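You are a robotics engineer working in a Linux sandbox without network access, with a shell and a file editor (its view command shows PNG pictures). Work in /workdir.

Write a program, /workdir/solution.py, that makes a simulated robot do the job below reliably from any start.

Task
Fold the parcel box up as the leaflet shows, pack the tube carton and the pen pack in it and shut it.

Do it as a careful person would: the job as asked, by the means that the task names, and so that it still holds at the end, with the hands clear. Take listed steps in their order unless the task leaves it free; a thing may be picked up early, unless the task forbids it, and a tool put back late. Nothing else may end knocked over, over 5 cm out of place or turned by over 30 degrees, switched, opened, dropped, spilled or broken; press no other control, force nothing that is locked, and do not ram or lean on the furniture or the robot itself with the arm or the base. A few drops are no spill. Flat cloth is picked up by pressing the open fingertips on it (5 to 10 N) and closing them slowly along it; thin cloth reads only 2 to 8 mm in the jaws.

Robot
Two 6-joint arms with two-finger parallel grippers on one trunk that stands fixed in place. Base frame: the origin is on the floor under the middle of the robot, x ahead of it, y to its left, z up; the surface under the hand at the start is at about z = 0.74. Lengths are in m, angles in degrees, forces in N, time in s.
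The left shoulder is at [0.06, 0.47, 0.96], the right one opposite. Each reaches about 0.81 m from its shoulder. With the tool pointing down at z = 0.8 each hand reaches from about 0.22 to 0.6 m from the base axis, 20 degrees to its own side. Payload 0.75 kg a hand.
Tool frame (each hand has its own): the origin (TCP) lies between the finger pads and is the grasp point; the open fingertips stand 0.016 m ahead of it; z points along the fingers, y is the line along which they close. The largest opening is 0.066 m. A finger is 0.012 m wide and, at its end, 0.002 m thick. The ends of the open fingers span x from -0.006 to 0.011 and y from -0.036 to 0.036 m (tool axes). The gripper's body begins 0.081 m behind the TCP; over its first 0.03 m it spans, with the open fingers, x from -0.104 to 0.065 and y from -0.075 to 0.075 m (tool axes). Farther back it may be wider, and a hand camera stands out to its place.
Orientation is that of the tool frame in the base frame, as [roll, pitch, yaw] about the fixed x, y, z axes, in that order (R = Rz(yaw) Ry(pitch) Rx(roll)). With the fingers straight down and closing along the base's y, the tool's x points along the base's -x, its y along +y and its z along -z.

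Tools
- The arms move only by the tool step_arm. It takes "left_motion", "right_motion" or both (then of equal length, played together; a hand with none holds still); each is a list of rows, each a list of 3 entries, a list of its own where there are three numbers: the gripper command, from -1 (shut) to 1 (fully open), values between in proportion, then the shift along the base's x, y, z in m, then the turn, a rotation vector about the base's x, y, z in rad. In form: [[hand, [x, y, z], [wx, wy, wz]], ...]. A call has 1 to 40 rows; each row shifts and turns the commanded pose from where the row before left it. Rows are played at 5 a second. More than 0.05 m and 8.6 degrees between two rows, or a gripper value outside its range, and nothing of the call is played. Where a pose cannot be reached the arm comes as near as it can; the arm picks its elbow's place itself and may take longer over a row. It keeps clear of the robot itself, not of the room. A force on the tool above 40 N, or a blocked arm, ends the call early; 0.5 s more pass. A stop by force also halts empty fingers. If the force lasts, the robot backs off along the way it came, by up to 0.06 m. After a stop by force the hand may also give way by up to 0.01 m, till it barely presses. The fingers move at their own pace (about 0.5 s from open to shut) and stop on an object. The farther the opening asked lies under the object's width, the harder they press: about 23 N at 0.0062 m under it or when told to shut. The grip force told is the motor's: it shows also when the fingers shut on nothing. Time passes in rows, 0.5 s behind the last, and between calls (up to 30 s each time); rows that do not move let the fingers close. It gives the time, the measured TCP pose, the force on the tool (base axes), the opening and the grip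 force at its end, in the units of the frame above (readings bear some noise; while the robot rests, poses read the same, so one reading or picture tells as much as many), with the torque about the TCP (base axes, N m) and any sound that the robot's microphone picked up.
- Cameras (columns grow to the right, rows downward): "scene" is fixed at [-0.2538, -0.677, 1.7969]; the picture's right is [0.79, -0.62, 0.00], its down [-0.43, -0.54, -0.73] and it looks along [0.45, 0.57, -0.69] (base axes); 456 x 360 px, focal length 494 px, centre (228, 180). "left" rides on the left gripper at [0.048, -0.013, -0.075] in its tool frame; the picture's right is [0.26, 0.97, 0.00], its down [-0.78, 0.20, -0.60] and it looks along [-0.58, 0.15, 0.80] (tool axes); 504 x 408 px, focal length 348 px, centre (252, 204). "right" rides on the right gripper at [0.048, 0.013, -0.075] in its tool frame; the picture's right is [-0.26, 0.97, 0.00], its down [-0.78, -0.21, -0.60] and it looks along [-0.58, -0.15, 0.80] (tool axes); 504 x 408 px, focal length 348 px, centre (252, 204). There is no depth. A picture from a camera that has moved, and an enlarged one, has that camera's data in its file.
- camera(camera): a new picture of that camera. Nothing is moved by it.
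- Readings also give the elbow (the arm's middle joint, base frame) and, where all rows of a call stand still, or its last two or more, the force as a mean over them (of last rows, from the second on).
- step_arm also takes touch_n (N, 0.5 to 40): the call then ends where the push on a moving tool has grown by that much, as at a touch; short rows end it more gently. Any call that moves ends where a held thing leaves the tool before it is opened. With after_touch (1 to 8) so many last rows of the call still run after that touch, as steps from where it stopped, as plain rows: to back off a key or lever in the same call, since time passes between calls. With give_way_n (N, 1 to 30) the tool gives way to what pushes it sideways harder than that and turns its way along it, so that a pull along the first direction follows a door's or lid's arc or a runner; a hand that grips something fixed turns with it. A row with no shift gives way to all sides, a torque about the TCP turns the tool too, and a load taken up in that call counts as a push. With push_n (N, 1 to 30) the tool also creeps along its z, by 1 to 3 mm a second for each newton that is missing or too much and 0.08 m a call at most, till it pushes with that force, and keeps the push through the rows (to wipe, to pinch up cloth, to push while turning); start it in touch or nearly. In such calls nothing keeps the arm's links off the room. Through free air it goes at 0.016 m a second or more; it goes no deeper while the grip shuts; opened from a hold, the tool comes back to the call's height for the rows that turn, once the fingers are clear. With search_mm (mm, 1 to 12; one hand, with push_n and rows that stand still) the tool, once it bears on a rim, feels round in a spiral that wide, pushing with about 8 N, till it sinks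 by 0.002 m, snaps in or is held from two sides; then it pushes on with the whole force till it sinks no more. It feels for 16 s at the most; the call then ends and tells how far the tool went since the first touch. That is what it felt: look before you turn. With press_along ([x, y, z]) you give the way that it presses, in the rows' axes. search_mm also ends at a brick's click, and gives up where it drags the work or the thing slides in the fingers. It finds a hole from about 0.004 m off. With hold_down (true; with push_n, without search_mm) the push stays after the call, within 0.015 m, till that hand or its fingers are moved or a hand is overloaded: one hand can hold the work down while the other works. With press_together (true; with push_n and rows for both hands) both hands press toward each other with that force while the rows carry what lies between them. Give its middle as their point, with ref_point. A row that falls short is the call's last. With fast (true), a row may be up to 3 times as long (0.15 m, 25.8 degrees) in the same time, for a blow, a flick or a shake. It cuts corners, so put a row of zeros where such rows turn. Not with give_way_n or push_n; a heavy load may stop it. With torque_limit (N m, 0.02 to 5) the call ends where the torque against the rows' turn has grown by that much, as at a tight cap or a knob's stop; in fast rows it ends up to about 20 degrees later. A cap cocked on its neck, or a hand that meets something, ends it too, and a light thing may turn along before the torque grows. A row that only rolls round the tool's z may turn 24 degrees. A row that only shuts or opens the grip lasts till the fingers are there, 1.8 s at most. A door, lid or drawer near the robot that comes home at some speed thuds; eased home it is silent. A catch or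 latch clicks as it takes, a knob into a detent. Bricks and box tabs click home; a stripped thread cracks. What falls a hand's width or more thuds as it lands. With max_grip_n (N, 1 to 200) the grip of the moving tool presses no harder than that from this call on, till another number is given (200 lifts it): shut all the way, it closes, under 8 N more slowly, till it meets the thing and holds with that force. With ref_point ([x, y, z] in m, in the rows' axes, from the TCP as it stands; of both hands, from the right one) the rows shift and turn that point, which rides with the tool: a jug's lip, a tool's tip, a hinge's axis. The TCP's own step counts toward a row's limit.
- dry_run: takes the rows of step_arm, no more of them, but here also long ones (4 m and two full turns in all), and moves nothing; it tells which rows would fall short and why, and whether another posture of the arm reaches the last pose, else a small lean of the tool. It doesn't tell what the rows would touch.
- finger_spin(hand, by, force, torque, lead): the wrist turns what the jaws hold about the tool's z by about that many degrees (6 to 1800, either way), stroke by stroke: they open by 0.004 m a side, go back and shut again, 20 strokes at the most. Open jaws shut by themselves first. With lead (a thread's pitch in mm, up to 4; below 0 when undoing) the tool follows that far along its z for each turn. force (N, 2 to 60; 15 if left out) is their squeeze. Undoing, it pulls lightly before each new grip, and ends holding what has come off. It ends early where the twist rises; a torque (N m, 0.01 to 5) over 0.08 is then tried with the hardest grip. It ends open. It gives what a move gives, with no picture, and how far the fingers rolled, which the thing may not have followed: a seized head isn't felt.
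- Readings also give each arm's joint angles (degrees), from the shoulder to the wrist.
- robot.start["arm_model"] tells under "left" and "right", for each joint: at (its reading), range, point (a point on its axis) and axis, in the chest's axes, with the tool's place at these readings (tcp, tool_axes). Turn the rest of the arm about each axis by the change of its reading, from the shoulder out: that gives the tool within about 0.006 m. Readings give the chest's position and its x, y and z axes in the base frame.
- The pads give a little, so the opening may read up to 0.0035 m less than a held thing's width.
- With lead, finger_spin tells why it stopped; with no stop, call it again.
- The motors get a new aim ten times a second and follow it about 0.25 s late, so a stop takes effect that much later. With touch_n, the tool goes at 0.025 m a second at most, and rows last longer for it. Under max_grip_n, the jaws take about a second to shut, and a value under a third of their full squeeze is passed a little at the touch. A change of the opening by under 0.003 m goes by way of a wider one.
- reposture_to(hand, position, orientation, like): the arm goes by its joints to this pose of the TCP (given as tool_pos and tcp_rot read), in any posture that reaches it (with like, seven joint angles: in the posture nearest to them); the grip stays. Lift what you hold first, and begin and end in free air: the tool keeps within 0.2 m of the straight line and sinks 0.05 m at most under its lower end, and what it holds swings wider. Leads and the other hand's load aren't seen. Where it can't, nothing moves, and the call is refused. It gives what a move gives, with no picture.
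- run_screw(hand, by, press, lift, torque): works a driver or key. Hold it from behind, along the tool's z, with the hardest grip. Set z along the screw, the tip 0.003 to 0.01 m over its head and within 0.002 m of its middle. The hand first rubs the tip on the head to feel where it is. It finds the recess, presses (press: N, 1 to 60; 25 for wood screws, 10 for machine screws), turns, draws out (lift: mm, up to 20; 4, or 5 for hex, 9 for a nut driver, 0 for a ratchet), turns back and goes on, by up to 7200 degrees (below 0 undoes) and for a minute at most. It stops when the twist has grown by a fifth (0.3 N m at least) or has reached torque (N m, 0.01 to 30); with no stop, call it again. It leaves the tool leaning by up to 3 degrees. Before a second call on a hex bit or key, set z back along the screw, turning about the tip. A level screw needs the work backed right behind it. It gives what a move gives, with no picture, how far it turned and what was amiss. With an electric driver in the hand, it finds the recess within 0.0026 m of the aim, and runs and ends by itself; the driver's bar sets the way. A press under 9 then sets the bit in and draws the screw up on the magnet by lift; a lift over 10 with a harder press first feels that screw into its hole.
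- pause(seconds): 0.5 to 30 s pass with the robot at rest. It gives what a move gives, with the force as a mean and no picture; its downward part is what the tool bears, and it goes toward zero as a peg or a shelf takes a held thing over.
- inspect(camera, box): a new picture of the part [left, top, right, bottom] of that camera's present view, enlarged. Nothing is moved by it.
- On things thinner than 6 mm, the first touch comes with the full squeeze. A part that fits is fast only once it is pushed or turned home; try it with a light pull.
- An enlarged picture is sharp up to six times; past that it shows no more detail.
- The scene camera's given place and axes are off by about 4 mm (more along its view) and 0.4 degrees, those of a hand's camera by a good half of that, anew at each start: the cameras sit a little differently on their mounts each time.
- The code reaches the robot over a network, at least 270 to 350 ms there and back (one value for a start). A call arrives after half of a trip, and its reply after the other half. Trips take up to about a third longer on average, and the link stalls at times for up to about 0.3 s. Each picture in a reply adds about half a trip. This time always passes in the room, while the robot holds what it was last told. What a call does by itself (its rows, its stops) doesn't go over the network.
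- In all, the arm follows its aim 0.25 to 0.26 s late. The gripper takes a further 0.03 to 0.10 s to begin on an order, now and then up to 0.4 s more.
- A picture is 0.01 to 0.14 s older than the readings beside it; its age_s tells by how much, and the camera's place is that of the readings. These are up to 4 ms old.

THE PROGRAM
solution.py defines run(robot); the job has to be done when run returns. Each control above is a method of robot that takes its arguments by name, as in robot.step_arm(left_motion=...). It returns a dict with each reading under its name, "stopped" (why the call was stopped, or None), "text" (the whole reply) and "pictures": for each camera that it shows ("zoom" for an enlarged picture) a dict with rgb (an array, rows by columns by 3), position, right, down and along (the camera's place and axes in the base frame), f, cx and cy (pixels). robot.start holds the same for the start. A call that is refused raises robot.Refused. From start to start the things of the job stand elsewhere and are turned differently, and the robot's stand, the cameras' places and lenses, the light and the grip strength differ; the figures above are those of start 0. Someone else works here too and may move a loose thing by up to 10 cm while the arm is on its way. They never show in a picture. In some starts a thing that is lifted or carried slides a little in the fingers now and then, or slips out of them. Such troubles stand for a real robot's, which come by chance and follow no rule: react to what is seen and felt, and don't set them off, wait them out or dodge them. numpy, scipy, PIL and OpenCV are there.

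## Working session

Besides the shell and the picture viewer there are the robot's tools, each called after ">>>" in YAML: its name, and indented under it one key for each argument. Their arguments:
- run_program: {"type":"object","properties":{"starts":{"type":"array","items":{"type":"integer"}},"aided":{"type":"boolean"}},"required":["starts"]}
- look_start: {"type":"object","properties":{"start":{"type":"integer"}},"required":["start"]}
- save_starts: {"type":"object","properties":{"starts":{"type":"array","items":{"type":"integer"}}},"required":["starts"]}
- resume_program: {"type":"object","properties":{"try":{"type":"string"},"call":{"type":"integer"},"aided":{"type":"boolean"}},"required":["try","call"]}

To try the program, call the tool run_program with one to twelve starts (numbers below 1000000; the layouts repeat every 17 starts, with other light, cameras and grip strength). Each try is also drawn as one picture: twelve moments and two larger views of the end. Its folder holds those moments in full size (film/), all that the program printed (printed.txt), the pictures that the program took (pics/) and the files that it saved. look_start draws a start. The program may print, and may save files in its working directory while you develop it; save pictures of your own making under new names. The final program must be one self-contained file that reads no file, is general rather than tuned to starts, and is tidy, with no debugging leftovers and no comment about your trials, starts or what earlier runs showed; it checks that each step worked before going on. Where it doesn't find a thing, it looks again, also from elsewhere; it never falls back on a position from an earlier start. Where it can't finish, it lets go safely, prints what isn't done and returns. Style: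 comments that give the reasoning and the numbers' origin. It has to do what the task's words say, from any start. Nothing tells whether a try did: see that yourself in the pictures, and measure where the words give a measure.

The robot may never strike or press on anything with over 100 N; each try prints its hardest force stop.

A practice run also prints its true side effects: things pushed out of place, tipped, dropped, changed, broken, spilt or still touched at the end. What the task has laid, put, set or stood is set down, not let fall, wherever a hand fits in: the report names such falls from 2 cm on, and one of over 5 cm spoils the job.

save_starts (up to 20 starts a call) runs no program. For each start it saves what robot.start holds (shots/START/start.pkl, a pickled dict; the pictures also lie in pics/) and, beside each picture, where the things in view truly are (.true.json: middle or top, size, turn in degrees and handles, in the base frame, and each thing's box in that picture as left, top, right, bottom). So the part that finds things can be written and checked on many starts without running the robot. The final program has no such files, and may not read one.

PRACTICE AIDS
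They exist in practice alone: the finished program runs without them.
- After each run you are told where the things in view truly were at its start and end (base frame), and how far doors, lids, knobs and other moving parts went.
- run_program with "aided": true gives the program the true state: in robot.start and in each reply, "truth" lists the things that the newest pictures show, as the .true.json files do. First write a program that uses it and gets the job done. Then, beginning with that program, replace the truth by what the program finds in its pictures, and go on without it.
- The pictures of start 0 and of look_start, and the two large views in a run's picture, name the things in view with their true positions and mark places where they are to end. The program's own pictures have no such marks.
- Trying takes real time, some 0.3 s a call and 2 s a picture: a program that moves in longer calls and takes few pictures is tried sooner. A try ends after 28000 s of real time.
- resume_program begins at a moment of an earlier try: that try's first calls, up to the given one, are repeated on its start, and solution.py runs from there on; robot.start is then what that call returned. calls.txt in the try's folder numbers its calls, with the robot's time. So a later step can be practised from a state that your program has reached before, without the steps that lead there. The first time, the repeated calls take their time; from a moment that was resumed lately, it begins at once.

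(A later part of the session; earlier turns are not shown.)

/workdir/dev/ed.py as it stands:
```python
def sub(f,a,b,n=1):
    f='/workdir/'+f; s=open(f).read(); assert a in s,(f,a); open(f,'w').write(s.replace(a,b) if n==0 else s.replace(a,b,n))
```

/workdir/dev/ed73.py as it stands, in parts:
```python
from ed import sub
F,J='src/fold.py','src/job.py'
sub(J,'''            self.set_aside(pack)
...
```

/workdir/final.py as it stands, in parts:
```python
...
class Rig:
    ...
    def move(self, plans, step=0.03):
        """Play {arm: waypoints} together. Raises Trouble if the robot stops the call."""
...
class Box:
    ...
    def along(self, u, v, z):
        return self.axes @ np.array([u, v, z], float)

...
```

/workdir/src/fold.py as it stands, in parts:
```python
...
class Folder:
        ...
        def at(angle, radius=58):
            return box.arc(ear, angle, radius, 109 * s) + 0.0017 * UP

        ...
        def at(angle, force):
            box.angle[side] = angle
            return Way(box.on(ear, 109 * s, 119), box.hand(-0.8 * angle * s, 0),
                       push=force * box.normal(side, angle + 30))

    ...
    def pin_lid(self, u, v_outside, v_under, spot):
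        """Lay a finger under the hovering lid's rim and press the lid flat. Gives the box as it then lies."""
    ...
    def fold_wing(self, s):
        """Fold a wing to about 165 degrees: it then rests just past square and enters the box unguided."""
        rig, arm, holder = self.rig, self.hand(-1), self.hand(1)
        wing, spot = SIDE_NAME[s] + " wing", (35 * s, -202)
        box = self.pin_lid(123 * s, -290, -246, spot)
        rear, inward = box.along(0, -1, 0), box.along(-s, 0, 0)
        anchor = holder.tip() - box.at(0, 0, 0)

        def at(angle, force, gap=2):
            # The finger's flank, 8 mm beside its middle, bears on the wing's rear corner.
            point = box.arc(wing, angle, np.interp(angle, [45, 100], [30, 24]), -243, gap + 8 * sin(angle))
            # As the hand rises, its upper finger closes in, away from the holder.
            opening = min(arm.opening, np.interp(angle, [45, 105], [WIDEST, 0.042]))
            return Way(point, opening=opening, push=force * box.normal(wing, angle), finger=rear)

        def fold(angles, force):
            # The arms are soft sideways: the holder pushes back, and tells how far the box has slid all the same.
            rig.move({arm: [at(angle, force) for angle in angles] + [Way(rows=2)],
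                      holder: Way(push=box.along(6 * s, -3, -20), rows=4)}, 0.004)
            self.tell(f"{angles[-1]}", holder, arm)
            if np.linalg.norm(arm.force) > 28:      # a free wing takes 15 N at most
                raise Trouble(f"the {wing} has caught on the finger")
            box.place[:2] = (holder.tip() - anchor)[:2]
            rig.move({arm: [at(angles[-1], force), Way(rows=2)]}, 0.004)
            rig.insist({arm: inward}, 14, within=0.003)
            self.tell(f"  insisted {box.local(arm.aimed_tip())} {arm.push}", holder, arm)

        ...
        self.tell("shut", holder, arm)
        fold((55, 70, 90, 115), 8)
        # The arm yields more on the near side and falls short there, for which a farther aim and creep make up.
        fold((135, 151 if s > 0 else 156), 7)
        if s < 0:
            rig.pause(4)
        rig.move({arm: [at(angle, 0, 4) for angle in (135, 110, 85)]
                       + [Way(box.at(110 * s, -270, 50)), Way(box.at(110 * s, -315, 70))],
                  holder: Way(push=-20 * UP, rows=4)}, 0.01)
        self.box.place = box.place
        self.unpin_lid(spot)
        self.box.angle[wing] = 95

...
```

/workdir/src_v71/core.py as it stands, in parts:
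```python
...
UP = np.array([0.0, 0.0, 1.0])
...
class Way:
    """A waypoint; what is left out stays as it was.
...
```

```bash
cd /workdir; cat src/job.py; cat src/dev.py src/x1.py
```

```text
# ---------------------------------------------------------------------------
# The job
# ---------------------------------------------------------------------------

GRASP = 0.005       # height of the fingertips above a pack's underside
ASIDE = 0.365       # the blank and the low leaning hands need the table up to this |y|
# From where the box is looked at: the hands' lean and the side of their cameras,
# then the (u, v) at which the front hand and the lid's hand look.
STATIONS = (((0, 15), (0, 1), (0, 80), (0, -160)), ((0, 25), (-1, 0), (-10, 60), (-10, -170)))


class Job(Folder):
    """The steps of the job, each checked by a look and tried again if need be."""

    def __init__(self, rig):
        super().__init__(rig)
        self.eyes, self.packs, self.views = Eyes(rig), packs(), []

    def let_go(self):
        """Stop pushing, loosen the jaws and draw both hands back the way their fingers point."""
        for arm in sorted(self.rig.arms.values(), key=lambda arm: np.linalg.norm(arm.push)):
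            opening = min(arm.width + 0.012, WIDEST) if arm.width > 0.001 else 0
            with contextlib.suppress(Trouble):
                self.rig.move({arm: [Way(arm.tip(), arm.R, push=NO_PUSH), *opened(opening)]}, 0.01)
                self.rig.move({arm: Way(arm.reachable(arm.tip() - 0.06 * arm.R[:, 2], arm.aim_R))}, 0.01)

    @contextlib.contextmanager
    def attempt(self):
        """A move that goes wrong ends with the hands clear; the look after it tells what is left to do."""
        try:
            yield
        except Trouble as trouble:
            self.tell(f"TROUBLE {trouble}", *self.rig.arms.values())
            self.let_go()

    def viewpoints(self):
        """New pictures of the box, from one pair of places after another."""
        for lean, camera, *aims in STATIONS:
            with self.attempt():
                self.rig.travel({arm: self.eyes.vantage(arm, self.box.at(*aim, 20), lean, camera, 0.35)
                                 for arm, aim in zip((self.hand(1), self.hand(-1)), aims)}, 0.2, within=1)
            yield self.eyes.views()
        yield self.eyes.survey(0.35, 0.16)

    def look(self, least=None, chains=None):
        """Find the box anew, and tell whether its panels have the `least` angles.

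        One pair of pictures will do if it leaves no doubt that they have.
        """
        least, views, tries = least or {}, [], []
        for more in self.viewpoints():
            views = views[-2:] + more
            fit = self.eyes.locate(views, self.box, chains or [(name,) for name in least])
            tries.append((fit, views))
            beyond_doubt = all(fit.box.angle[name] - 2 * fit.doubts[name] >= angle for name, angle in least.items())
            self.seen(fit, least)  # dev
            if fit.share >= SURE and (beyond_doubt or len(tries) > 1):
                break
        else:
            fit, views = max(tries, key=lambda each: each[0].share)
        if fit.share < 0.6:
            raise Trouble("the box is not in sight")
        self.box, self.views = fit.box, views
        return all(self.box.angle[name] >= angle for name, angle in least.items())

    def bring(self, x, y, slack=1.0):
        """Move the box till it lies square to the robot at (x, y), with y mirrored as the work is."""
        goal = np.array([x, y * self.box.flip, math.pi / 2 * self.box.flip])
        for _ in range(3):
            if self.box.covered or (np.abs(self.box.place - goal) < slack * np.array([0.008, 0.01, 0.08])).all():
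                return
            with self.attempt():
                (self.slide if self.box.angle["front"] > 80 else self.drag)(goal)
            self.look()

    def fold(self, place, move, least, chains=None, most=180):
        """Make a move with the box at `place`, till a look shows the `least` angles and none of them over `most`."""
        for slack in 1, 0.6, 0.6:
            self.bring(*place, slack)
            with self.attempt():
                move()
            if self.look(least, chains) and max(self.box.angle[name] for name in least) <= most:
                return
        raise Trouble(", ".join(f"the {name} is at {self.box.angle[name]:.0f} degrees" for name in least))

    # The packs.

    def seek(self, pack):
        """Look all over the table for a pack that is not where it was."""
        for x, y in (0.3, 0.4), (0.3, 0.16), (0.42, 0.45), (0.42, 0.25):
            if pack.find(self.eyes.survey(x, y), (0.42, 0), (0.24, 0.62)):
                self.park()
                return
        raise Trouble(f"the {pack.name} is not in sight")

    def over(self, arm, pack, height, back=0.0):
        """The jaws across a pack, with the camera on the shoulder's side, where the wrist can turn it."""
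        along = np.array([math.cos(pack.yaw), math.sin(pack.yaw), 0])
        along *= np.sign(along[:2] @ (SHOULDER[arm.name][:2] - pack.centre))
        return Way(np.r_[pack.centre, TABLE + height] + back * along, tool_axes(-UP, along), WIDEST)

    def headroom(self, arm):
        """How high a hand has to carry a pack to the box: the lid's hand passes over the lid."""
        panels = ["front"] if arm is self.hand(1) else PANELS
        return Body.of(self.box, panels).edges[..., 2].max() - TABLE + 0.028

    def in_box(self, pack):
        return self.box.angle["front"] > 80 and (np.abs(self.box.local(np.r_[pack.centre, TABLE])[:2]) < 85).all()

    def glance(self, arm, pack):
        """Look at a pack under the hand. Tells whether it is in sight, and whether it lies as expected."""
        centre, yaw = pack.centre, pack.yaw
        found = pack.find(self.eyes.views(arm), centre, (0.04, 0.04), self.in_box(pack))
        self.spotted(pack, centre)  # dev
        return found, found and np.linalg.norm(pack.centre - centre) < 0.012 and abs(math.sin(pack.yaw - yaw)) < sin(12)

    def spot(self, pack):
        """Look at a pack from close by, till it lies where it is expected. Gives the arm that is over it."""
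        for _ in range(4):
            arm = self.hand(1 if self.box.local(np.r_[pack.centre, TABLE])[1] > -15 else -1)
            self.rig.travel({arm: self.over(arm, pack, 0.085, 0.03)}, max(self.headroom(arm), 0.085), within=0.004)
            found, in_place = self.glance(arm, pack)
            if in_place:
                return arm
            if not found:
                self.seek(pack)
        raise Trouble(f"the {pack.name} does not lie still")

    def lower(self, arm, z):
        """Lower the fingertips to the height z, or till they or their load rest on something. Gives what is left."""
        # A step of 9 mm against something gives about 9 N; friction alone reads up to 3 N.
        while arm.tip()[2] > z + 0.0015 and arm.force[2] < 5.5 and (arm.tip() - arm.aimed_tip())[2] < 0.012:
            self.rig.move({arm: Way(arm.aimed_tip() - min(arm.tip()[2] - z, 0.009) * UP, rows=2)})
        return arm.tip()[2] - z

    def pick(self, pack):
        """Grip a pack across its width. Gives the arm."""
        for _ in range(2):
            arm = self.spot(pack)
            way = self.over(arm, pack, 0.032)
            if self.in_box(pack):
                way.opening = pack.size[1] + 0.009      # there is little room beside it
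            self.rig.travel({arm: way}, 0.032)
            if all(self.glance(arm, pack)):     # it may have been moved while the hand came down
                break
        if self.lower(arm, TABLE + GRASP) < 0.008:
            self.rig.move({arm: [*SHUT, Way(rows=1)]})
            self.tell(f"picked {pack.name}", arm)
            if abs(arm.width - pack.size[1]) < 0.005:
                return arm
        raise Trouble(f"the {pack.name} is not in the jaws")

    def carry(self, arm, pack, point, R, height):
        """Set the held pack down at `point`; if something is in the way, back where it was."""
        rig, home = self.rig, Way(arm.aimed_tip() + 0.015 * UP, arm.aim_R)
        try:
            rig.travel({arm: Way(np.r_[point[:2], TABLE + min(height, 0.062)], R)}, height, within=0.002)
            # A pack that has slipped out leaves the jaws shut. One may come to lie on the other, but not on a wall.
            blocked = arm.width > pack.size[1] - 0.006 and self.lower(arm, point[2] + GRASP) > 0.024
        except Trouble:
            blocked = True
        self.tell(f"carried {pack.name} {blocked}", arm)
        if blocked:
            rig.travel({arm: home}, height, within=0.003)
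            self.lower(arm, TABLE + GRASP)
        rig.move({arm: [Way(arm.tip()), *opened(min(pack.size[1] + 0.006, WIDEST)), Way(rows=1),
                        Way(arm.tip() + 0.06 * UP)]}, 0.012)
        pack.centre, pack.yaw = arm.tip()[:2], math.atan2(arm.R[1, 0], arm.R[0, 0])

    def set_aside(self, pack):
        """Lay a pack out of the way of the folding and clear of the blank, unless it is."""
        for _ in range(5):
            if np.abs(pack.corners()[:, 1]).min() > ASIDE - 0.005:
                return
            side = np.sign(pack.centre[1] - self.box.at(0, -70, 0)[1])
            y = max((side * Body.of(self.box).edges[..., 1]).max() + 0.01, ASIDE + 0.005) + pack.size[1] / 2
            with self.attempt():
                self.carry(self.pick(pack), pack, np.array([0.39, side * y, TABLE]), DOWN, 0.02)
            self.spot(pack)
        raise Trouble(f"the {pack.name} lies in the way")

    def pack(self, pack, place):
        """Lay a pack across the box: at the back if the lid's hand brings it, else at the front."""
        half = 500 * pack.size[1]
        for slack in 1, 0.6, 0.6, 0.6:
            self.bring(*place, slack)
            with self.attempt():
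                self.park()
                arm = self.pick(pack)
                v = 46.5 - half if arm is self.hand(1) else half - 61
                self.carry(arm, pack, self.box.at(0, v, CARD), self.box.hand(0, 0), self.headroom(arm))
            self.look()
            if pack.find(self.views, self.box.place[:2], (0.09, 0.09), in_box=True):
                # The wings and the flap come down along the walls and need 10 mm there.
                u, v, _ = self.box.local(pack.corners()).T
                self.tell(f"in box {pack.score:.2f} {u} {v}")
                if np.abs(u).max() < 79 and -74 < v.min() and v.max() < 64:
                    return
        raise Trouble(f"the {pack.name} does not lie in the box")

    # The steps, in their order.

    def prepare(self):
        self.box, views = self.eyes.start_up()
        for pack in self.packs:
            if not pack.find(views, (0.42, 0), (0.24, 0.62)):
                self.seek(pack)
        self.park()
        for pack in self.packs:
            self.set_aside(pack)
        self.look()
        calibrated_at = self.box.place[:2].copy()
        self.bring(*self.side_place(-1))
        # The arms agree to 1 mm where they were calibrated, and only to 2 mm at 15 cm from there.
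        if np.linalg.norm(self.box.place[:2] - calibrated_at) > 0.1:
            self.box, _ = self.eyes.start_up()
            self.park()
            self.look()

    def place(self, x, y, on_table):
        """A place for the box, moved out till its middle is `on_table` from the table's edge, within reach."""
        return np.clip(self.eyes.edge + on_table, x, x + 0.027), y

    def side_place(self, s):
        """Work on the near side needs room from the robot's platform; work on the far side has to be in reach."""
        return self.place(0.405, 0.06, 0.13) if s < 0 else self.place(0.36, 0.072, 0.07)

    def raise_side(self, s):
        side, front_ear, back_ear = (f"{SIDE_NAME[s]} {part}" for part in ("side", "front ear", "back ear"))
        self.fold(self.side_place(s), lambda: self.fold_side(s), {side: 77},
                  [(side, front_ear), (front_ear,), (back_ear,)])

    def turn_ears(self, end):
        ears = [f"{side} {'front' if end > 0 else 'back'} ear" for side in ("near", "far")]
        least = dict.fromkeys(ears, 58)
        self.fold(self.place(0.36, 0.02, 0.07),
                  lambda: self.fold_ears(end, [ear for ear in ears if self.box.angle[ear] < least[ear]]), least)

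    def roll_front(self):
        place, clicks = self.place(0.36, 0.02, 0.07), self.rig.clicks
        self.fold(place, self.curl_front, {"top": 38})
        # A wall that is not locked springs back to about 50 degrees.
        self.fold(place, self.lock_front, {"front": 83}, [("front", "top", "inner")])
        # Each tab clicks as it goes home. The last few tenths of a millimetre need more force.
        for force in 14, 22, 28:
            with self.attempt():
                self.seat_tabs(force)
            if self.rig.clicks >= clicks + 2:
                return
        raise Trouble("the tabs have not clicked home")

    def lift_lid(self, y):
        # Moved toward the front hand, the box leaves the lid's hand room to lean.
        self.fold(self.place(0.39, y, 0.11), self.raise_back, {"back": 28}, [("back", "lid")])

    def fold_lid(self):
        near, far = self.place(0.405, 0.16, 0.1), self.place(0.36, 0.16, 0.07)
        self.fold(self.place(0.39, 0.07, 0.11), self.lay_back, {"back": 1}, [("back", "lid")], most=14)
        self.fold(near, lambda: self.fold_wing(-1), {"near wing": 80})
        self.fold(far, lambda: self.fold_wing(1), {"far wing": 84})
        self.fold(far, self.fold_flap, {"flap": 57})
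        self.lift_lid(0.025)

    def middle(self):
        """Where both hands reach into the box."""
        return self.place(0.39, 0.025, 0.11)

    def pack_both(self):
        for pack in sorted(self.packs, key=lambda pack: pack.centre[1] * self.box.flip):
            self.pack(pack, self.middle())

    def close(self):
        # A lid that is not held by its flap springs back to about 50 degrees.
        self.fold(self.middle(), self.shut, {"back": 80, "lid": 84}, [("back", "lid"), ("flap",)])

    def steps(self):
        return [("finding the things", self.prepare),
                ("raising the near side", lambda: self.raise_side(-1)),
                ("raising the far side", lambda: self.raise_side(1)),
                ("turning in the front ears", lambda: self.turn_ears(1)),
                ("turning in the back ears", lambda: self.turn_ears(-1)),
                ("locking the front wall", self.roll_front),
                ("raising the back wall", lambda: self.lift_lid(0.07)),
                ("folding the wings and the flap", self.fold_lid),
                ("packing", self.pack_both),
                ("shutting the lid", self.close)]


def run(robot):
    job = Job(Rig(robot))
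    steps = job.steps()
    try:
        while steps:
            steps[0][1]()
            del steps[0]
        print("The box is folded, packed and shut.")
    except Exception as trouble:    # whatever the cause, the hands must not stay on the work
        print(f"Stopped: {trouble}. Not done: {'; '.join(name for name, _ in steps)}.")
        job.let_go()
    with job.attempt():
        job.park()
import pickle,builtins,traceback
NOTES=[]
def print(*a): NOTES.append(' '.join(map(str,a)))
np.set_printoptions(precision=1,suppress=True,linewidth=200)
HIDE=set(); LOG=[]; KNOWN={}
SH_={'near side':'NS','far side':'FS','near front ear':'NFE','far front ear':'FFE','near back ear':'NBE','far back ear':'FBE','front':'FW','top':'WT','inner':'IW','back':'BW','lid':'LID','near wing':'NW','far wing':'FaW','flap':'FL'}
def truth_box(reply,box=None):
    T={t['name']:t for t in reply.get('truth') or []}
    if 'parcel box' in T:
        t=T['parcel box']; place=[*t['centre'][:2],math.radians(t['yaw']-90)]
        if box is None: box=Box(*place)
        box.place=np.array(place)
    far,near=('left','right') if box.flip>0 else ('right','left')
    M={'front wall':'front','wall top':'top','inner wall':'inner','back wall':'back','lid':'lid','lid flap':'flap'}
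    for a,b in((far,'far'),(near,'near')): M.update({a+' side':b+' side',a+' front ear':b+' front ear',a+' back ear':b+' back ear',a+' lid wing':b+' wing'})
    for k,n in M.items():
        if 'parcel box '+k in T: box.angle[n]=T['parcel box '+k]['now']
    return box
def state(box): return ' '.join(f"{SH_[n]}={a:.0f}" for n,a in box.angle.items() if not abs(a)<=1.5 and SH_[n] not in HIDE)+f" @{box.place[0]:.3f},{box.place[1]:.3f},{math.degrees(box.place[2]):.0f}"
class Spy:
    def __init__(s,robot): s.robot=robot; s.start=robot.start; s.Refused=robot.Refused; s.last=robot.start; s.n=0; s.tag=''; s.rig=None
    def __getattr__(s,k):
        f=getattr(s.robot,k)
        def g(**kw):
            r=f(**kw); s.n+=1
            if 'time' in r and 'left_tool_pos' in r: s.last=r
            e=dict(call=k,n=s.n,tag=s.tag,read={a:b for a,b in s.last.items() if a not in('pictures','truth')},truth=r.get('truth'),text=r['text'][:600])
            if getattr(s,'rig',None): e['cmd']={a.name:(a.sent_p.copy(),a.sent_R.copy(),a.drag.copy(),a.push.copy()) for a in s.rig.arms.values()}
            if k in('camera','inspect'): e.update(cam=kw['camera'],pic=list(r['pictures'].values())[0])
            if 'click' in r['text'] or 'thud' in r['text'] or 'crack' in r['text']:
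                i=max(r['text'].find(w) for w in('click','thud','crack')); print('SOUND',s.n,r['text'][max(0,i-40):i+40].replace('\n',' '))
            if r.get('stopped'): print('STOPPED',s.n,r['stopped'][:90])
            for t in r.get('truth') or []: KNOWN[t['name']]=t
            LOG.append(e); return r
        return g
def save(): pickle.dump(LOG,open('log.pkl','wb')); open('notes.txt','w').write('\n'.join(NOTES)+'\n')
def tell(job,tag,*arms):
    if getattr(job,'quiet',0): return
    b=job.box.copy(); b.angle={n:(np.nan if a>1.5 else 0) for n,a in b.angle.items()}; b=truth_box(job.rig.reply,b)
    print(job.rig.robot.n,tag,state(b),*[f"{a.name[0]} {b.local(a.tip())} F{a.force@b.axes} w{a.width*1e3:.1f}" for a in arms])


class DevJob(Job):
    shift=None
    def tell(s,tag,*a): tell(s,tag,*a)
    def true(s): 
        t=truth_box({'truth':list(KNOWN.values())},s.box.copy()); t.place[2]=(t.place[2]+np.pi)%(2*np.pi)-np.pi; return t
    def seen(s,fit,least):
        rig=s.rig; t=s.true(); b=fit.box
        LOG.append(dict(call='look',tag=s.stage,truth=None,guess=(s.box.place.copy(),dict(s.box.angle)),true=(t.place.copy(),dict(t.angle)),fit=(b.place.copy(),dict(b.angle)),edge=s.eyes.edge,cal={n:(a.offsets,a.mount,a.grey) for n,a in rig.arms.items()}))
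        bad={SH_[n]:round(b.angle[n]) for n in b.angle if n in least or (abs(b.angle[n]-t.angle[n])>7 and n not in('top','inner'))}
        print(f"== {rig.robot.n} t={rig.reply['time']:.0f} {s.stage}:",state(t),'moved',(b.place-s.box.place)*[1e3,1e3,57.3],'err',(b.place-t.place)*[1e3,1e3,57.3],f"sh {fit.share:.2f}",bad)
    def spotted(s,pack,centre):
        t=KNOWN.get(pack.name,{}); print(s.rig.robot.n,'glance',pack.name,f"{pack.score:.2f}",(pack.centre-centre)*1e3,'true',t.get('centre'),t.get('yaw'),'err',(pack.centre-t.get('centre',[0,0])[:2])*1e3)
    def viewpoints(s):
        s.rig.robot.tag=s.stage
        yield from super().viewpoints()
    def look(s,*a,**k):
        try: return super().look(*a,**k)
        finally: s.rig.robot.tag=''
def run(robot):
    spy=Spy(robot); rig=Rig(spy); spy.rig=rig; J=DevJob(rig); end='ALL DONE'
    try:
        for name,step in J.steps():
            J.stage=name; step()
            if name=='finding the things': print('edge',J.eyes.edge)
    except Exception as e: print(traceback.format_exc()); end=f'FAILED in {name}: {e}'
    try:
        J.let_go() if end!='ALL DONE' else 0
        J.park(); rig.pause(10); rig.picture('scene'); print('END',state(J.true()) if J.box else '')
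    except Exception: print(traceback.format_exc())
    save(); builtins.print(end,'|',NOTES[-1][-200:])
```

```bash
cd /workdir; for s in 073_start1047 070_start46 065_start15; do echo $s; grep -E "folding the wings|^[0-9]+ +(flat|105|TROUBLE|insisted \[ ?-?[0-9.]+ -2|shut|115|156|151)|STOPPED" runs/$s/notes.txt | sed -E 's/FW=[^N]*NS=[0-9]+ NFE=[0-9]+ NBE=[0-9]+//' | cut -c1-250 | head -14; done; cat src/box.py
```

```text
073_start1047
== 352 t=944 folding the wings and the flap:  @0.385,0.072,90 moved [ 0.2 -0.  -0. ] err [-1.  -2.6 -0.6] sh 1.00 {'BW': 4}
== 359 t=965 folding the wings and the flap:  @0.404,0.162,90 moved [-2.5 -0.5 -0.3] err [-1.5 -2.5 -0.3] sh 1.00 {}
365 flat  NW=14 @0.406,0.163,89 l [ -36.  -203.1    2.8] F[-0.5 -0.6 23.8] w0.0 r [-125.3 -235.    30. ] F[-2.  -2.7 -3.7] w65.9
366 105  NW=46 @0.411,0.165,89 l [ -36.2 -202.4    2.3] F[ 3.5 10.6 26.1] w0.0 r [-116.4 -240.1   35.7] F[-25.5 -20.2  14.3] w45.5
366 TROUBLE the near wing has caught on the finger  NW=46 @0.411,0.165,89 l [ -36.2 -202.4    2.3] F[ 3.5 10.6 26.1] w0.0 r [-116.4 -240.1   35.7] F[-25.5 -20.2  14.3] w45.5
== 374 t=1003 folding the wings and the flap:  NW=21 @0.412,0.168,88 moved [ 8.6  5.7 -1.7] err [-0.8 -2.8 -0. ] sh 0.98 {'NW': 22}
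== 378 t=1010 folding the wings and the flap:  NW=21 @0.412,0.168,88 moved [ 8.4  5.6 -1.7] err [-1.1 -2.9 -0. ] sh 0.99 {'NW': 22}
== 386 t=1028 folding the wings and the flap:  NW=21 @0.409,0.163,91 moved [3.  0.1 0.6] err [-1.  -2.9 -0.4] sh 0.98 {}
390 flat  NW=28 @0.410,0.163,-270 l [ -34.6 -204.6    2.3] F[-4.4  5.7 27.9] w0.1 r [-120.8 -231.1   32.2] F[-1.8 -2.4  0.2] w66.0
391 105  NW=113 @0.410,0.162,-270 l [ -34.4 -204.1    2.2] F[ 1.5 13.1 34.9] w0.1 r [ -84.7 -233.3   42.9] F[-7.8 -0.8  2.1] w45.0
396   insisted [ -91.2 -230.7   44.3] [ 0.   0.  -2.3]  NW=111 @0.410,0.162,-270 l [ -34.5 -204.4    2.4] F[ 0.9 12.7 34. ] w0.1 r [ -86.4 -234.5   43.1] F[-0.5 -2.5  4.5] w44.9
397 shut  NW=66 @0.410,0.162,-270 l [ -34.5 -204.5    2.4] F[ 1.3 12.9 33. ] w0.1 r [-128.7 -245.1    8.8] F[-1.  -1.   1.8] w0.0
398 115  NW=122 @0.410,0.162,-270 l [ -34.5 -204.6    2.4] F[ 1.3 11.6 32.6] w0.1 r [ -76.9 -248.2   26.2] F[-5.7 -1.9  3.6] w0.0
402   insisted [ -86.2 -243.    27.5] [ 0.   0.  -3.4]  NW=116 @0.409,0.162,-270 l [ -33.5 -204.8    2.4] F[ 0.8 12.3 32.3] w0.1 r [ -81.5 -248.6   24.7] F[-0.6 -2.4  3.7] w0.0
070_start46
STOPPED 282 stopped in row 2 (left hand): the held thing left the tool; the commanded pose is now the 
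== 344 t=922 folding the wings and the flap:  @0.391,0.071,91 moved [-0.3  0.1  0.1] err [-1.7 -5.2  0. ] sh 0.99 {'BW': 4}
== 351 t=943 folding the wings and the flap:  @0.406,0.164,91 moved [ 0.8 -2.4  0.4] err [-0.2 -6.4 -0.6] sh 0.98 {}
355 flat  NW=15 @0.410,0.163,89 l [ -32.8 -207.1   -0.4] F[-2.5  3.5 24.6] w0.1 r [-123.9 -234.9   30.1] F[-1.9 -1.  -3.6] w65.8
356 105  NW=52 @0.415,0.166,89 l [ -33.6 -207.1   -1.1] F[ 5.6  7.6 24.9] w0.1 r [-112.7 -242.2   38.6] F[-24.8 -22.3  17.5] w44.5
STOPPED 357 stopped in row 2 (right hand): the force on the tool passed its limit at 44 N (the reading
357 TROUBLE stopped in row 2 (right hand): the force on the tool passed its limit at 44 N (the readings are from after the stop); the commanded pose is now the measured one  NW=48 @0.417,0.167,89 l [ -33.7 -208.8    0.1] F[ 2.8 -0.7  3.6] w0.1 r [-11
== 365 t=979 folding the wings and the flap:  NW=28 @0.413,0.173,91 moved [6.4 9.2 0.4] err [-0.7 -6.2 -0.2] sh 0.97 {'NW': 25}
== 369 t=986 folding the wings and the flap:  NW=28 @0.413,0.173,91 moved [6.6 9.7 0.4] err [-0.6 -5.7 -0.2] sh 0.98 {'NW': 26}
== 377 t=1006 folding the wings and the flap:  NW=28 @0.405,0.164,91 moved [ 0.  -2.   0.6] err [ 0.  -6.  -0.4] sh 0.97 {}
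381 flat  NW=28 @0.406,0.164,-269 l [ -37.7 -205.3   -0.7] F[-3.5  7.1 26.7] w0.0 r [-125.6 -230.6   34. ] F[-1.4 -1.2  1.8] w65.8
382 105  NW=113 @0.406,0.164,-269 l [ -37.4 -205.5   -1.2] F[ 1.8 10.9 29.1] w0.0 r [ -84.2 -235.9   46.8] F[-4.9  0.5  2.3] w44.1
386   insisted [ -91.2 -230.7   44.3] [ 0.  -0.  -2.3]  NW=106 @0.406,0.164,-269 l [ -37.4 -205.7   -1.1] F[ 2.8 11.2 30.1] w0.0 r [ -89.7 -235.2   45.3] F[-0.5 -1.6  4.7] w43.8
387 shut  NW=64 @0.405,0.164,-269 l [ -36.6 -205.8   -1.1] F[ 2.5 12.7 28.9] w0.0 r [-132.5 -247.1    9.5] F[-1.8 -1.3  1.9] w0.1
065_start15
340 flat  NW=16 @0.402,-0.160,-90 r [ -28.4 -205.1    3.7] F[-4.7  8.6 27.9] w0.0 l [-119.3 -232.3   30.1] F[-0.3 -2.2 -3.9] w66.1
341 105  NW=48 @0.407,-0.162,-90 r [ -29.4 -204.3    3.5] F[ 4.2 10.3 26. ] w0.0 l [-109.7 -237.3   37.7] F[-24.9 -20.3  15.5] w44.9
STOPPED 342 stopped in row 3 (left hand): the force on the tool passed its limit at 40 N (the readings
342 TROUBLE stopped in row 3 (left hand): the force on the tool passed its limit at 40 N (the readings are from after the stop); the commanded pose is now the measured one  NW=44 @0.410,-0.162,-90 l [-112.6 -237.5   37. ] F[-0.3 -0.4 -2.8] w45.6 r [ 
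367 flat  NW=28 @0.403,-0.159,-90 r [ -29.1 -203.     3.4] F[-5.3 10.5 30.2] w0.0 l [-115.4 -228.7   34. ] F[-1.4 -2.6  0.4] w66.1
368 105  NW=109 @0.403,-0.159,-90 r [ -29.  -203.1    3.6] F[-0.9 14.4 32.3] w0.0 l [ -77.4 -231.1   46.8] F[-5.8  0.5  1.6] w45.2
373   insisted [ -91.2 -230.7   44.3] [-0.  -0.  -2.3]  NW=107 @0.403,-0.159,-90 r [ -28.9 -203.4    3.5] F[-1.7 16.5 33.6] w0.0 l [ -80.  -232.1   44.4] F[ 0.  -2.   4.9] w45.0
374 shut  NW=63 @0.403,-0.158,-90 r [ -28.7 -202.3    3.5] F[-0.4 15.2 34.2] w0.0 l [-123.8 -242.7   10.5] F[-1.1 -0.6  1.5] w0.0
375 115  NW=115 @0.403,-0.158,-90 r [ -28.7 -202.5    3.5] F[-0.3 13.4 33.9] w0.0 l [ -72.7 -246.2   27. ] F[-6.  -1.   0.8] w0.0
380   insisted [ -86.2 -243.    27.5] [ 0.  -0.  -3.4]  NW=112 @0.403,-0.158,-91 r [ -32.1 -202.2    3.4] F[ 0.1 14.3 33.2] w0.0 l [ -80.  -243.4   25.7] F[-1.  -2.5  4.3] w0.0
381 156  NW=153 @0.403,-0.158,-91 r [ -32.1 -202.3    3.4] F[ 1.2 13.3 32.8] w0.0 l [ -70.3 -241.2   11.3] F[-4.9 -0.7  6.2] w0.0
383   insisted [ -67.5 -243.    17. ] [ 4.5 -0.1 -6.4]  NW=162 @0.403,-0.158,-91 r [ -32.2 -202.4    3.7] F[ 0.7 14.3 33.9] w0.0 l [ -61.9 -248.1   10.9] F[-1.7  0.   4.2] w0.0
404 flat FW=nan WT=nan IW=93 BW=6 FS=89 FFE=90 FBE=82 FaW=22 NS=89 NFE=nan NBE=82 NW=89 @0.358,-0.160,-90 r [  42.2 -205.     3.7] F[-2.6  4.6 24.9] w0.0 l [ 129.6 -228.3   28.1] F[-3.3 -2.  -2.7] w65.9
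405 105 FW=nan WT=nan IW=93 BW=6 FS=89 FFE=90 FBE=82 FaW=120 NS=89 NFE=nan NBE=82 NW=89 @0.358,-0.160,-90 r [  42.3 -205.1    3.4] F[-5.8  3.7 25.4] w0.0 l [  95.5 -234.1   37.4] F[ 8.6  1.1 -2.3] w45.3
# ---------------------------------------------------------------------------
# The box
# ---------------------------------------------------------------------------

# The blank as measured in the cameras' pictures, in mm, in its own frame: the
# origin is on the table under the middle of the base, v points to the front
# wall and u to the side wall that is farther from the robot. Each panel has its
# parent, a point on its crease, the way it sticks out, and its outline.
CARD = 2.6


def _both(half):
    return half + [(-u, v) for u, v in reversed(half)]


PANELS = {
    "base": (None, None, None, _both([(91.3, 81.3), (91.3, -81.3)])),
    "front": ("base", (0, 81.3), (0, 1), _both([(92.8, 126.6), (92.8, 87), (91.3, 81.3)])),
    "top": ("front", (0, 126.6), (0, 1), _both([(88.7, 133.3), (88.7, 126.6)])),
    "inner": ("top", (0, 133.3), (0, 1), _both([(32, 176.5), (34, 179.4), (66, 179.4), (68, 176.5),
                                                (86, 176.5), (88.7, 133.3)])),
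    "back": ("base", (0, -81.3), (0, -1), _both([(91.2, -81.3), (91.2, -127.5)])),
    "lid": ("back", (0, -127.5), (0, -1), _both([(86.8, -127.5), (86.8, -279.5)])),
    "flap": ("lid", (0, -279.5), (0, -1), _both([(82.7, -279.5), (70.8, -317.1)])),
}
SIDE_NAME = {1: "far", -1: "near"}
for _s, _name in SIDE_NAME.items():
    for _part, _parent, _crease, _out, _outline in (
            ("side", "base", (91.3, 0), (1, 0), [(91.3, 78.5), (136.6, 78.5), (136.6, -79), (91.3, -79)]),
            ("front ear", _name + " side", (0, 78.5), (0, 1),
             [(94.5, 136.9), (124.5, 136.9), (134.7, 117), (134.7, 78.5), (94.5, 78.5)]),
            ("back ear", _name + " side", (0, -79), (0, -1),
             [(94.4, -79), (134.7, -79), (134.7, -111.2), (124.6, -131.2), (94.4, -131.2)]),
            ("wing", "lid", (86.8, 0), (1, 0),
             [(86.8, -133.5), (93.5, -135), (101.5, -140.5), (109, -148), (116.5, -159.5),
              (124.1, -174.5), (124.1, -259.7), (86.8, -273.8)])):
        PANELS[f"{_name} {_part}"] = (_parent, (_s * _crease[0], _crease[1]), (_s * _out[0], _out[1]),
                                      [(_s * u, v) for u, v in _outline][::_s])


class Box:
    """Where the blank lies and how far each crease is folded, in degrees."""

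    def __init__(self, x, y, heading):
        self.place = np.array([x, y, heading], float)   # heading: direction of v, in rad
        self.angle = {name: 0.0 for name in PANELS}

    def copy(self):
        other = Box(*self.place)
        other.angle = dict(self.angle)
        return other

    @property
    def flip(self):
        """1 if the front wall points to the robot's left, else -1; the work is then mirrored."""
        return 1 if math.sin(self.place[2]) > 0 else -1

    @property
    def axes(self):
        c, s = math.cos(self.place[2]), math.sin(self.place[2])
        return np.array([[s * self.flip, c, 0], [-c * self.flip, s, 0], [0, 0, 1]])

    @property
    def covered(self):
        """Whether the lid has come so far over that it is in the way of a hand at the front wall."""
        return self.angle["back"] + self.angle["lid"] > 125

    def at(self, u, v, z):
        return np.r_[self.place[:2], TABLE] + self.axes @ [u, v, z] / 1000

    def along(self, u, v, z):
        return self.axes @ np.array([u, v, z], float)

    def local(self, point):
        return (point - np.r_[self.place[:2], TABLE]) @ self.axes * 1000

    def hand(self, lean_u, lean_v, camera=(-1, 0)):
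        """Fingers down, the hand leaning toward +u and +v by so many degrees, its camera toward (u, v)."""
        up = self.along(math.tan(math.radians(lean_u)), math.tan(math.radians(lean_v)), 1)
        return tool_axes(-up, self.along(*camera, 0))

    def frame(self, name):
        """(R, t): a point X of the flat blank is now at R X + t, in the box's frame."""
        parent, crease, out, _ = PANELS[name]
        if parent is None:
            return np.eye(3), np.zeros(3)
        R0, t0 = self.frame(parent)
        pivot = np.array([*crease, CARD / 2])
        a = math.radians(self.angle[name])
        R = rot_x(a * out[1]) if out[1] else rot_y(-a * out[0])
        return R0 @ R, R0 @ (pivot - R @ pivot) + t0

    def on(self, name, u, v, z=CARD / 2):
        """Where a point of the flat blank is now, in the base frame."""
        R, t = self.frame(name)
        return self.at(*(R @ [u, v, z] + t))

    def arc(self, name, angle, radius, along, gap=0.0):
        """A point `gap` mm off a panel's outer face, were the panel folded to `angle`.

        It lies `radius` from the crease, and at the flat blank's u or v = `along` on it.
        """
        parent, crease, out, _ = PANELS[name]
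        R, t = self.frame(parent)
        pivot = np.array([along, crease[1], CARD / 2] if out[1] else [crease[0], along, CARD / 2])
        point = pivot + radius * (np.array([*out, 0]) * cos(angle) + UP * sin(angle))
        return self.at(*(R @ point + t)) - self.normal(name, angle) * (CARD / 2 + gap) / 1000

    def normal(self, name, angle):
        """The way to push a panel that stands at `angle` to fold it farther."""
        parent, _, out, _ = PANELS[name]
        return self.axes @ self.frame(parent)[0] @ (UP * cos(angle) - np.array([*out, 0]) * sin(angle))
```

```bash
cd /workdir; cp -r src src_v73; cat dev/ed.py; cd dev; cat > e74.py <<'E'
from ed import sub
sub('src/fold.py','''        box = self.pin_lid(123 * s, -290, -246, spot)
''','''        # The finger has to lie well under the wing, whose edge would else slip off it and jam against its
        # flank. That flank is 11 mm from the finger's middle on the far side, but only 6 mm on the near side.
        box = self.pin_lid(120.5 * s + 2.5, -290, -246, spot)
''')
sub('src/fold.py','''        def fold(angles, force):
            # The arms are soft sideways: the holder pushes back, and tells how far the box has slid all the same.
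            rig.move({arm: [at(angle, force) for angle in angles] + [Way(rows=2)],
                      holder: Way(push=box.along(6 * s, -3, -20), rows=4)}, 0.004)
''','''        def bear(u, v):
            # In some postures the holder's load would creep up to the 40 N at which the robot stops.
            load = -holder.push[2] - 0.7 * max(holder.force[2] - 25, 0)
            return Way(push=box.along(u, v, -load), rows=3)

        def fold(angles, force):
            # The arms are soft sideways: the holder pushes back, and tells how far the box has slid all the same.
            rig.move({arm: [at(angle, force) for angle in angles] + [Way(rows=2)], holder: bear(6 * s, -3)}, 0.004)
''')
sub('src/fold.py','''            rig.move({arm: [at(angles[-1], force), Way(rows=2)]}, 0.004)
''','''            rig.move({arm: [at(angles[-1], force), Way(rows=2)], holder: bear(6 * s, -3)}, 0.004)
''')
sub('src/fold.py','''                  holder: Way(push=-20 * UP, rows=4)}, 0.01)
        self.box.place = box.place''','''                  holder: bear(0, 0)}, 0.01)
        self.box.place = box.place''')
E
python3 e74.py; cd ..; ./mk2.sh core box sight calib fold job dev x1; cd dev; timeout 500 python3 t.py "[(0.40,0.05,90,0.25,0,0,0)]" q 2>&1 | tail -5
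```

```text
def sub(f,a,b,n=1):
    f='/workdir/'+f; s=open(f).read(); assert a in s,(f,a); open(f,'w').write(s.replace(a,b) if n==0 else s.replace(a,b,n))
0.4 0.05 90 0.25 0 0 0
```

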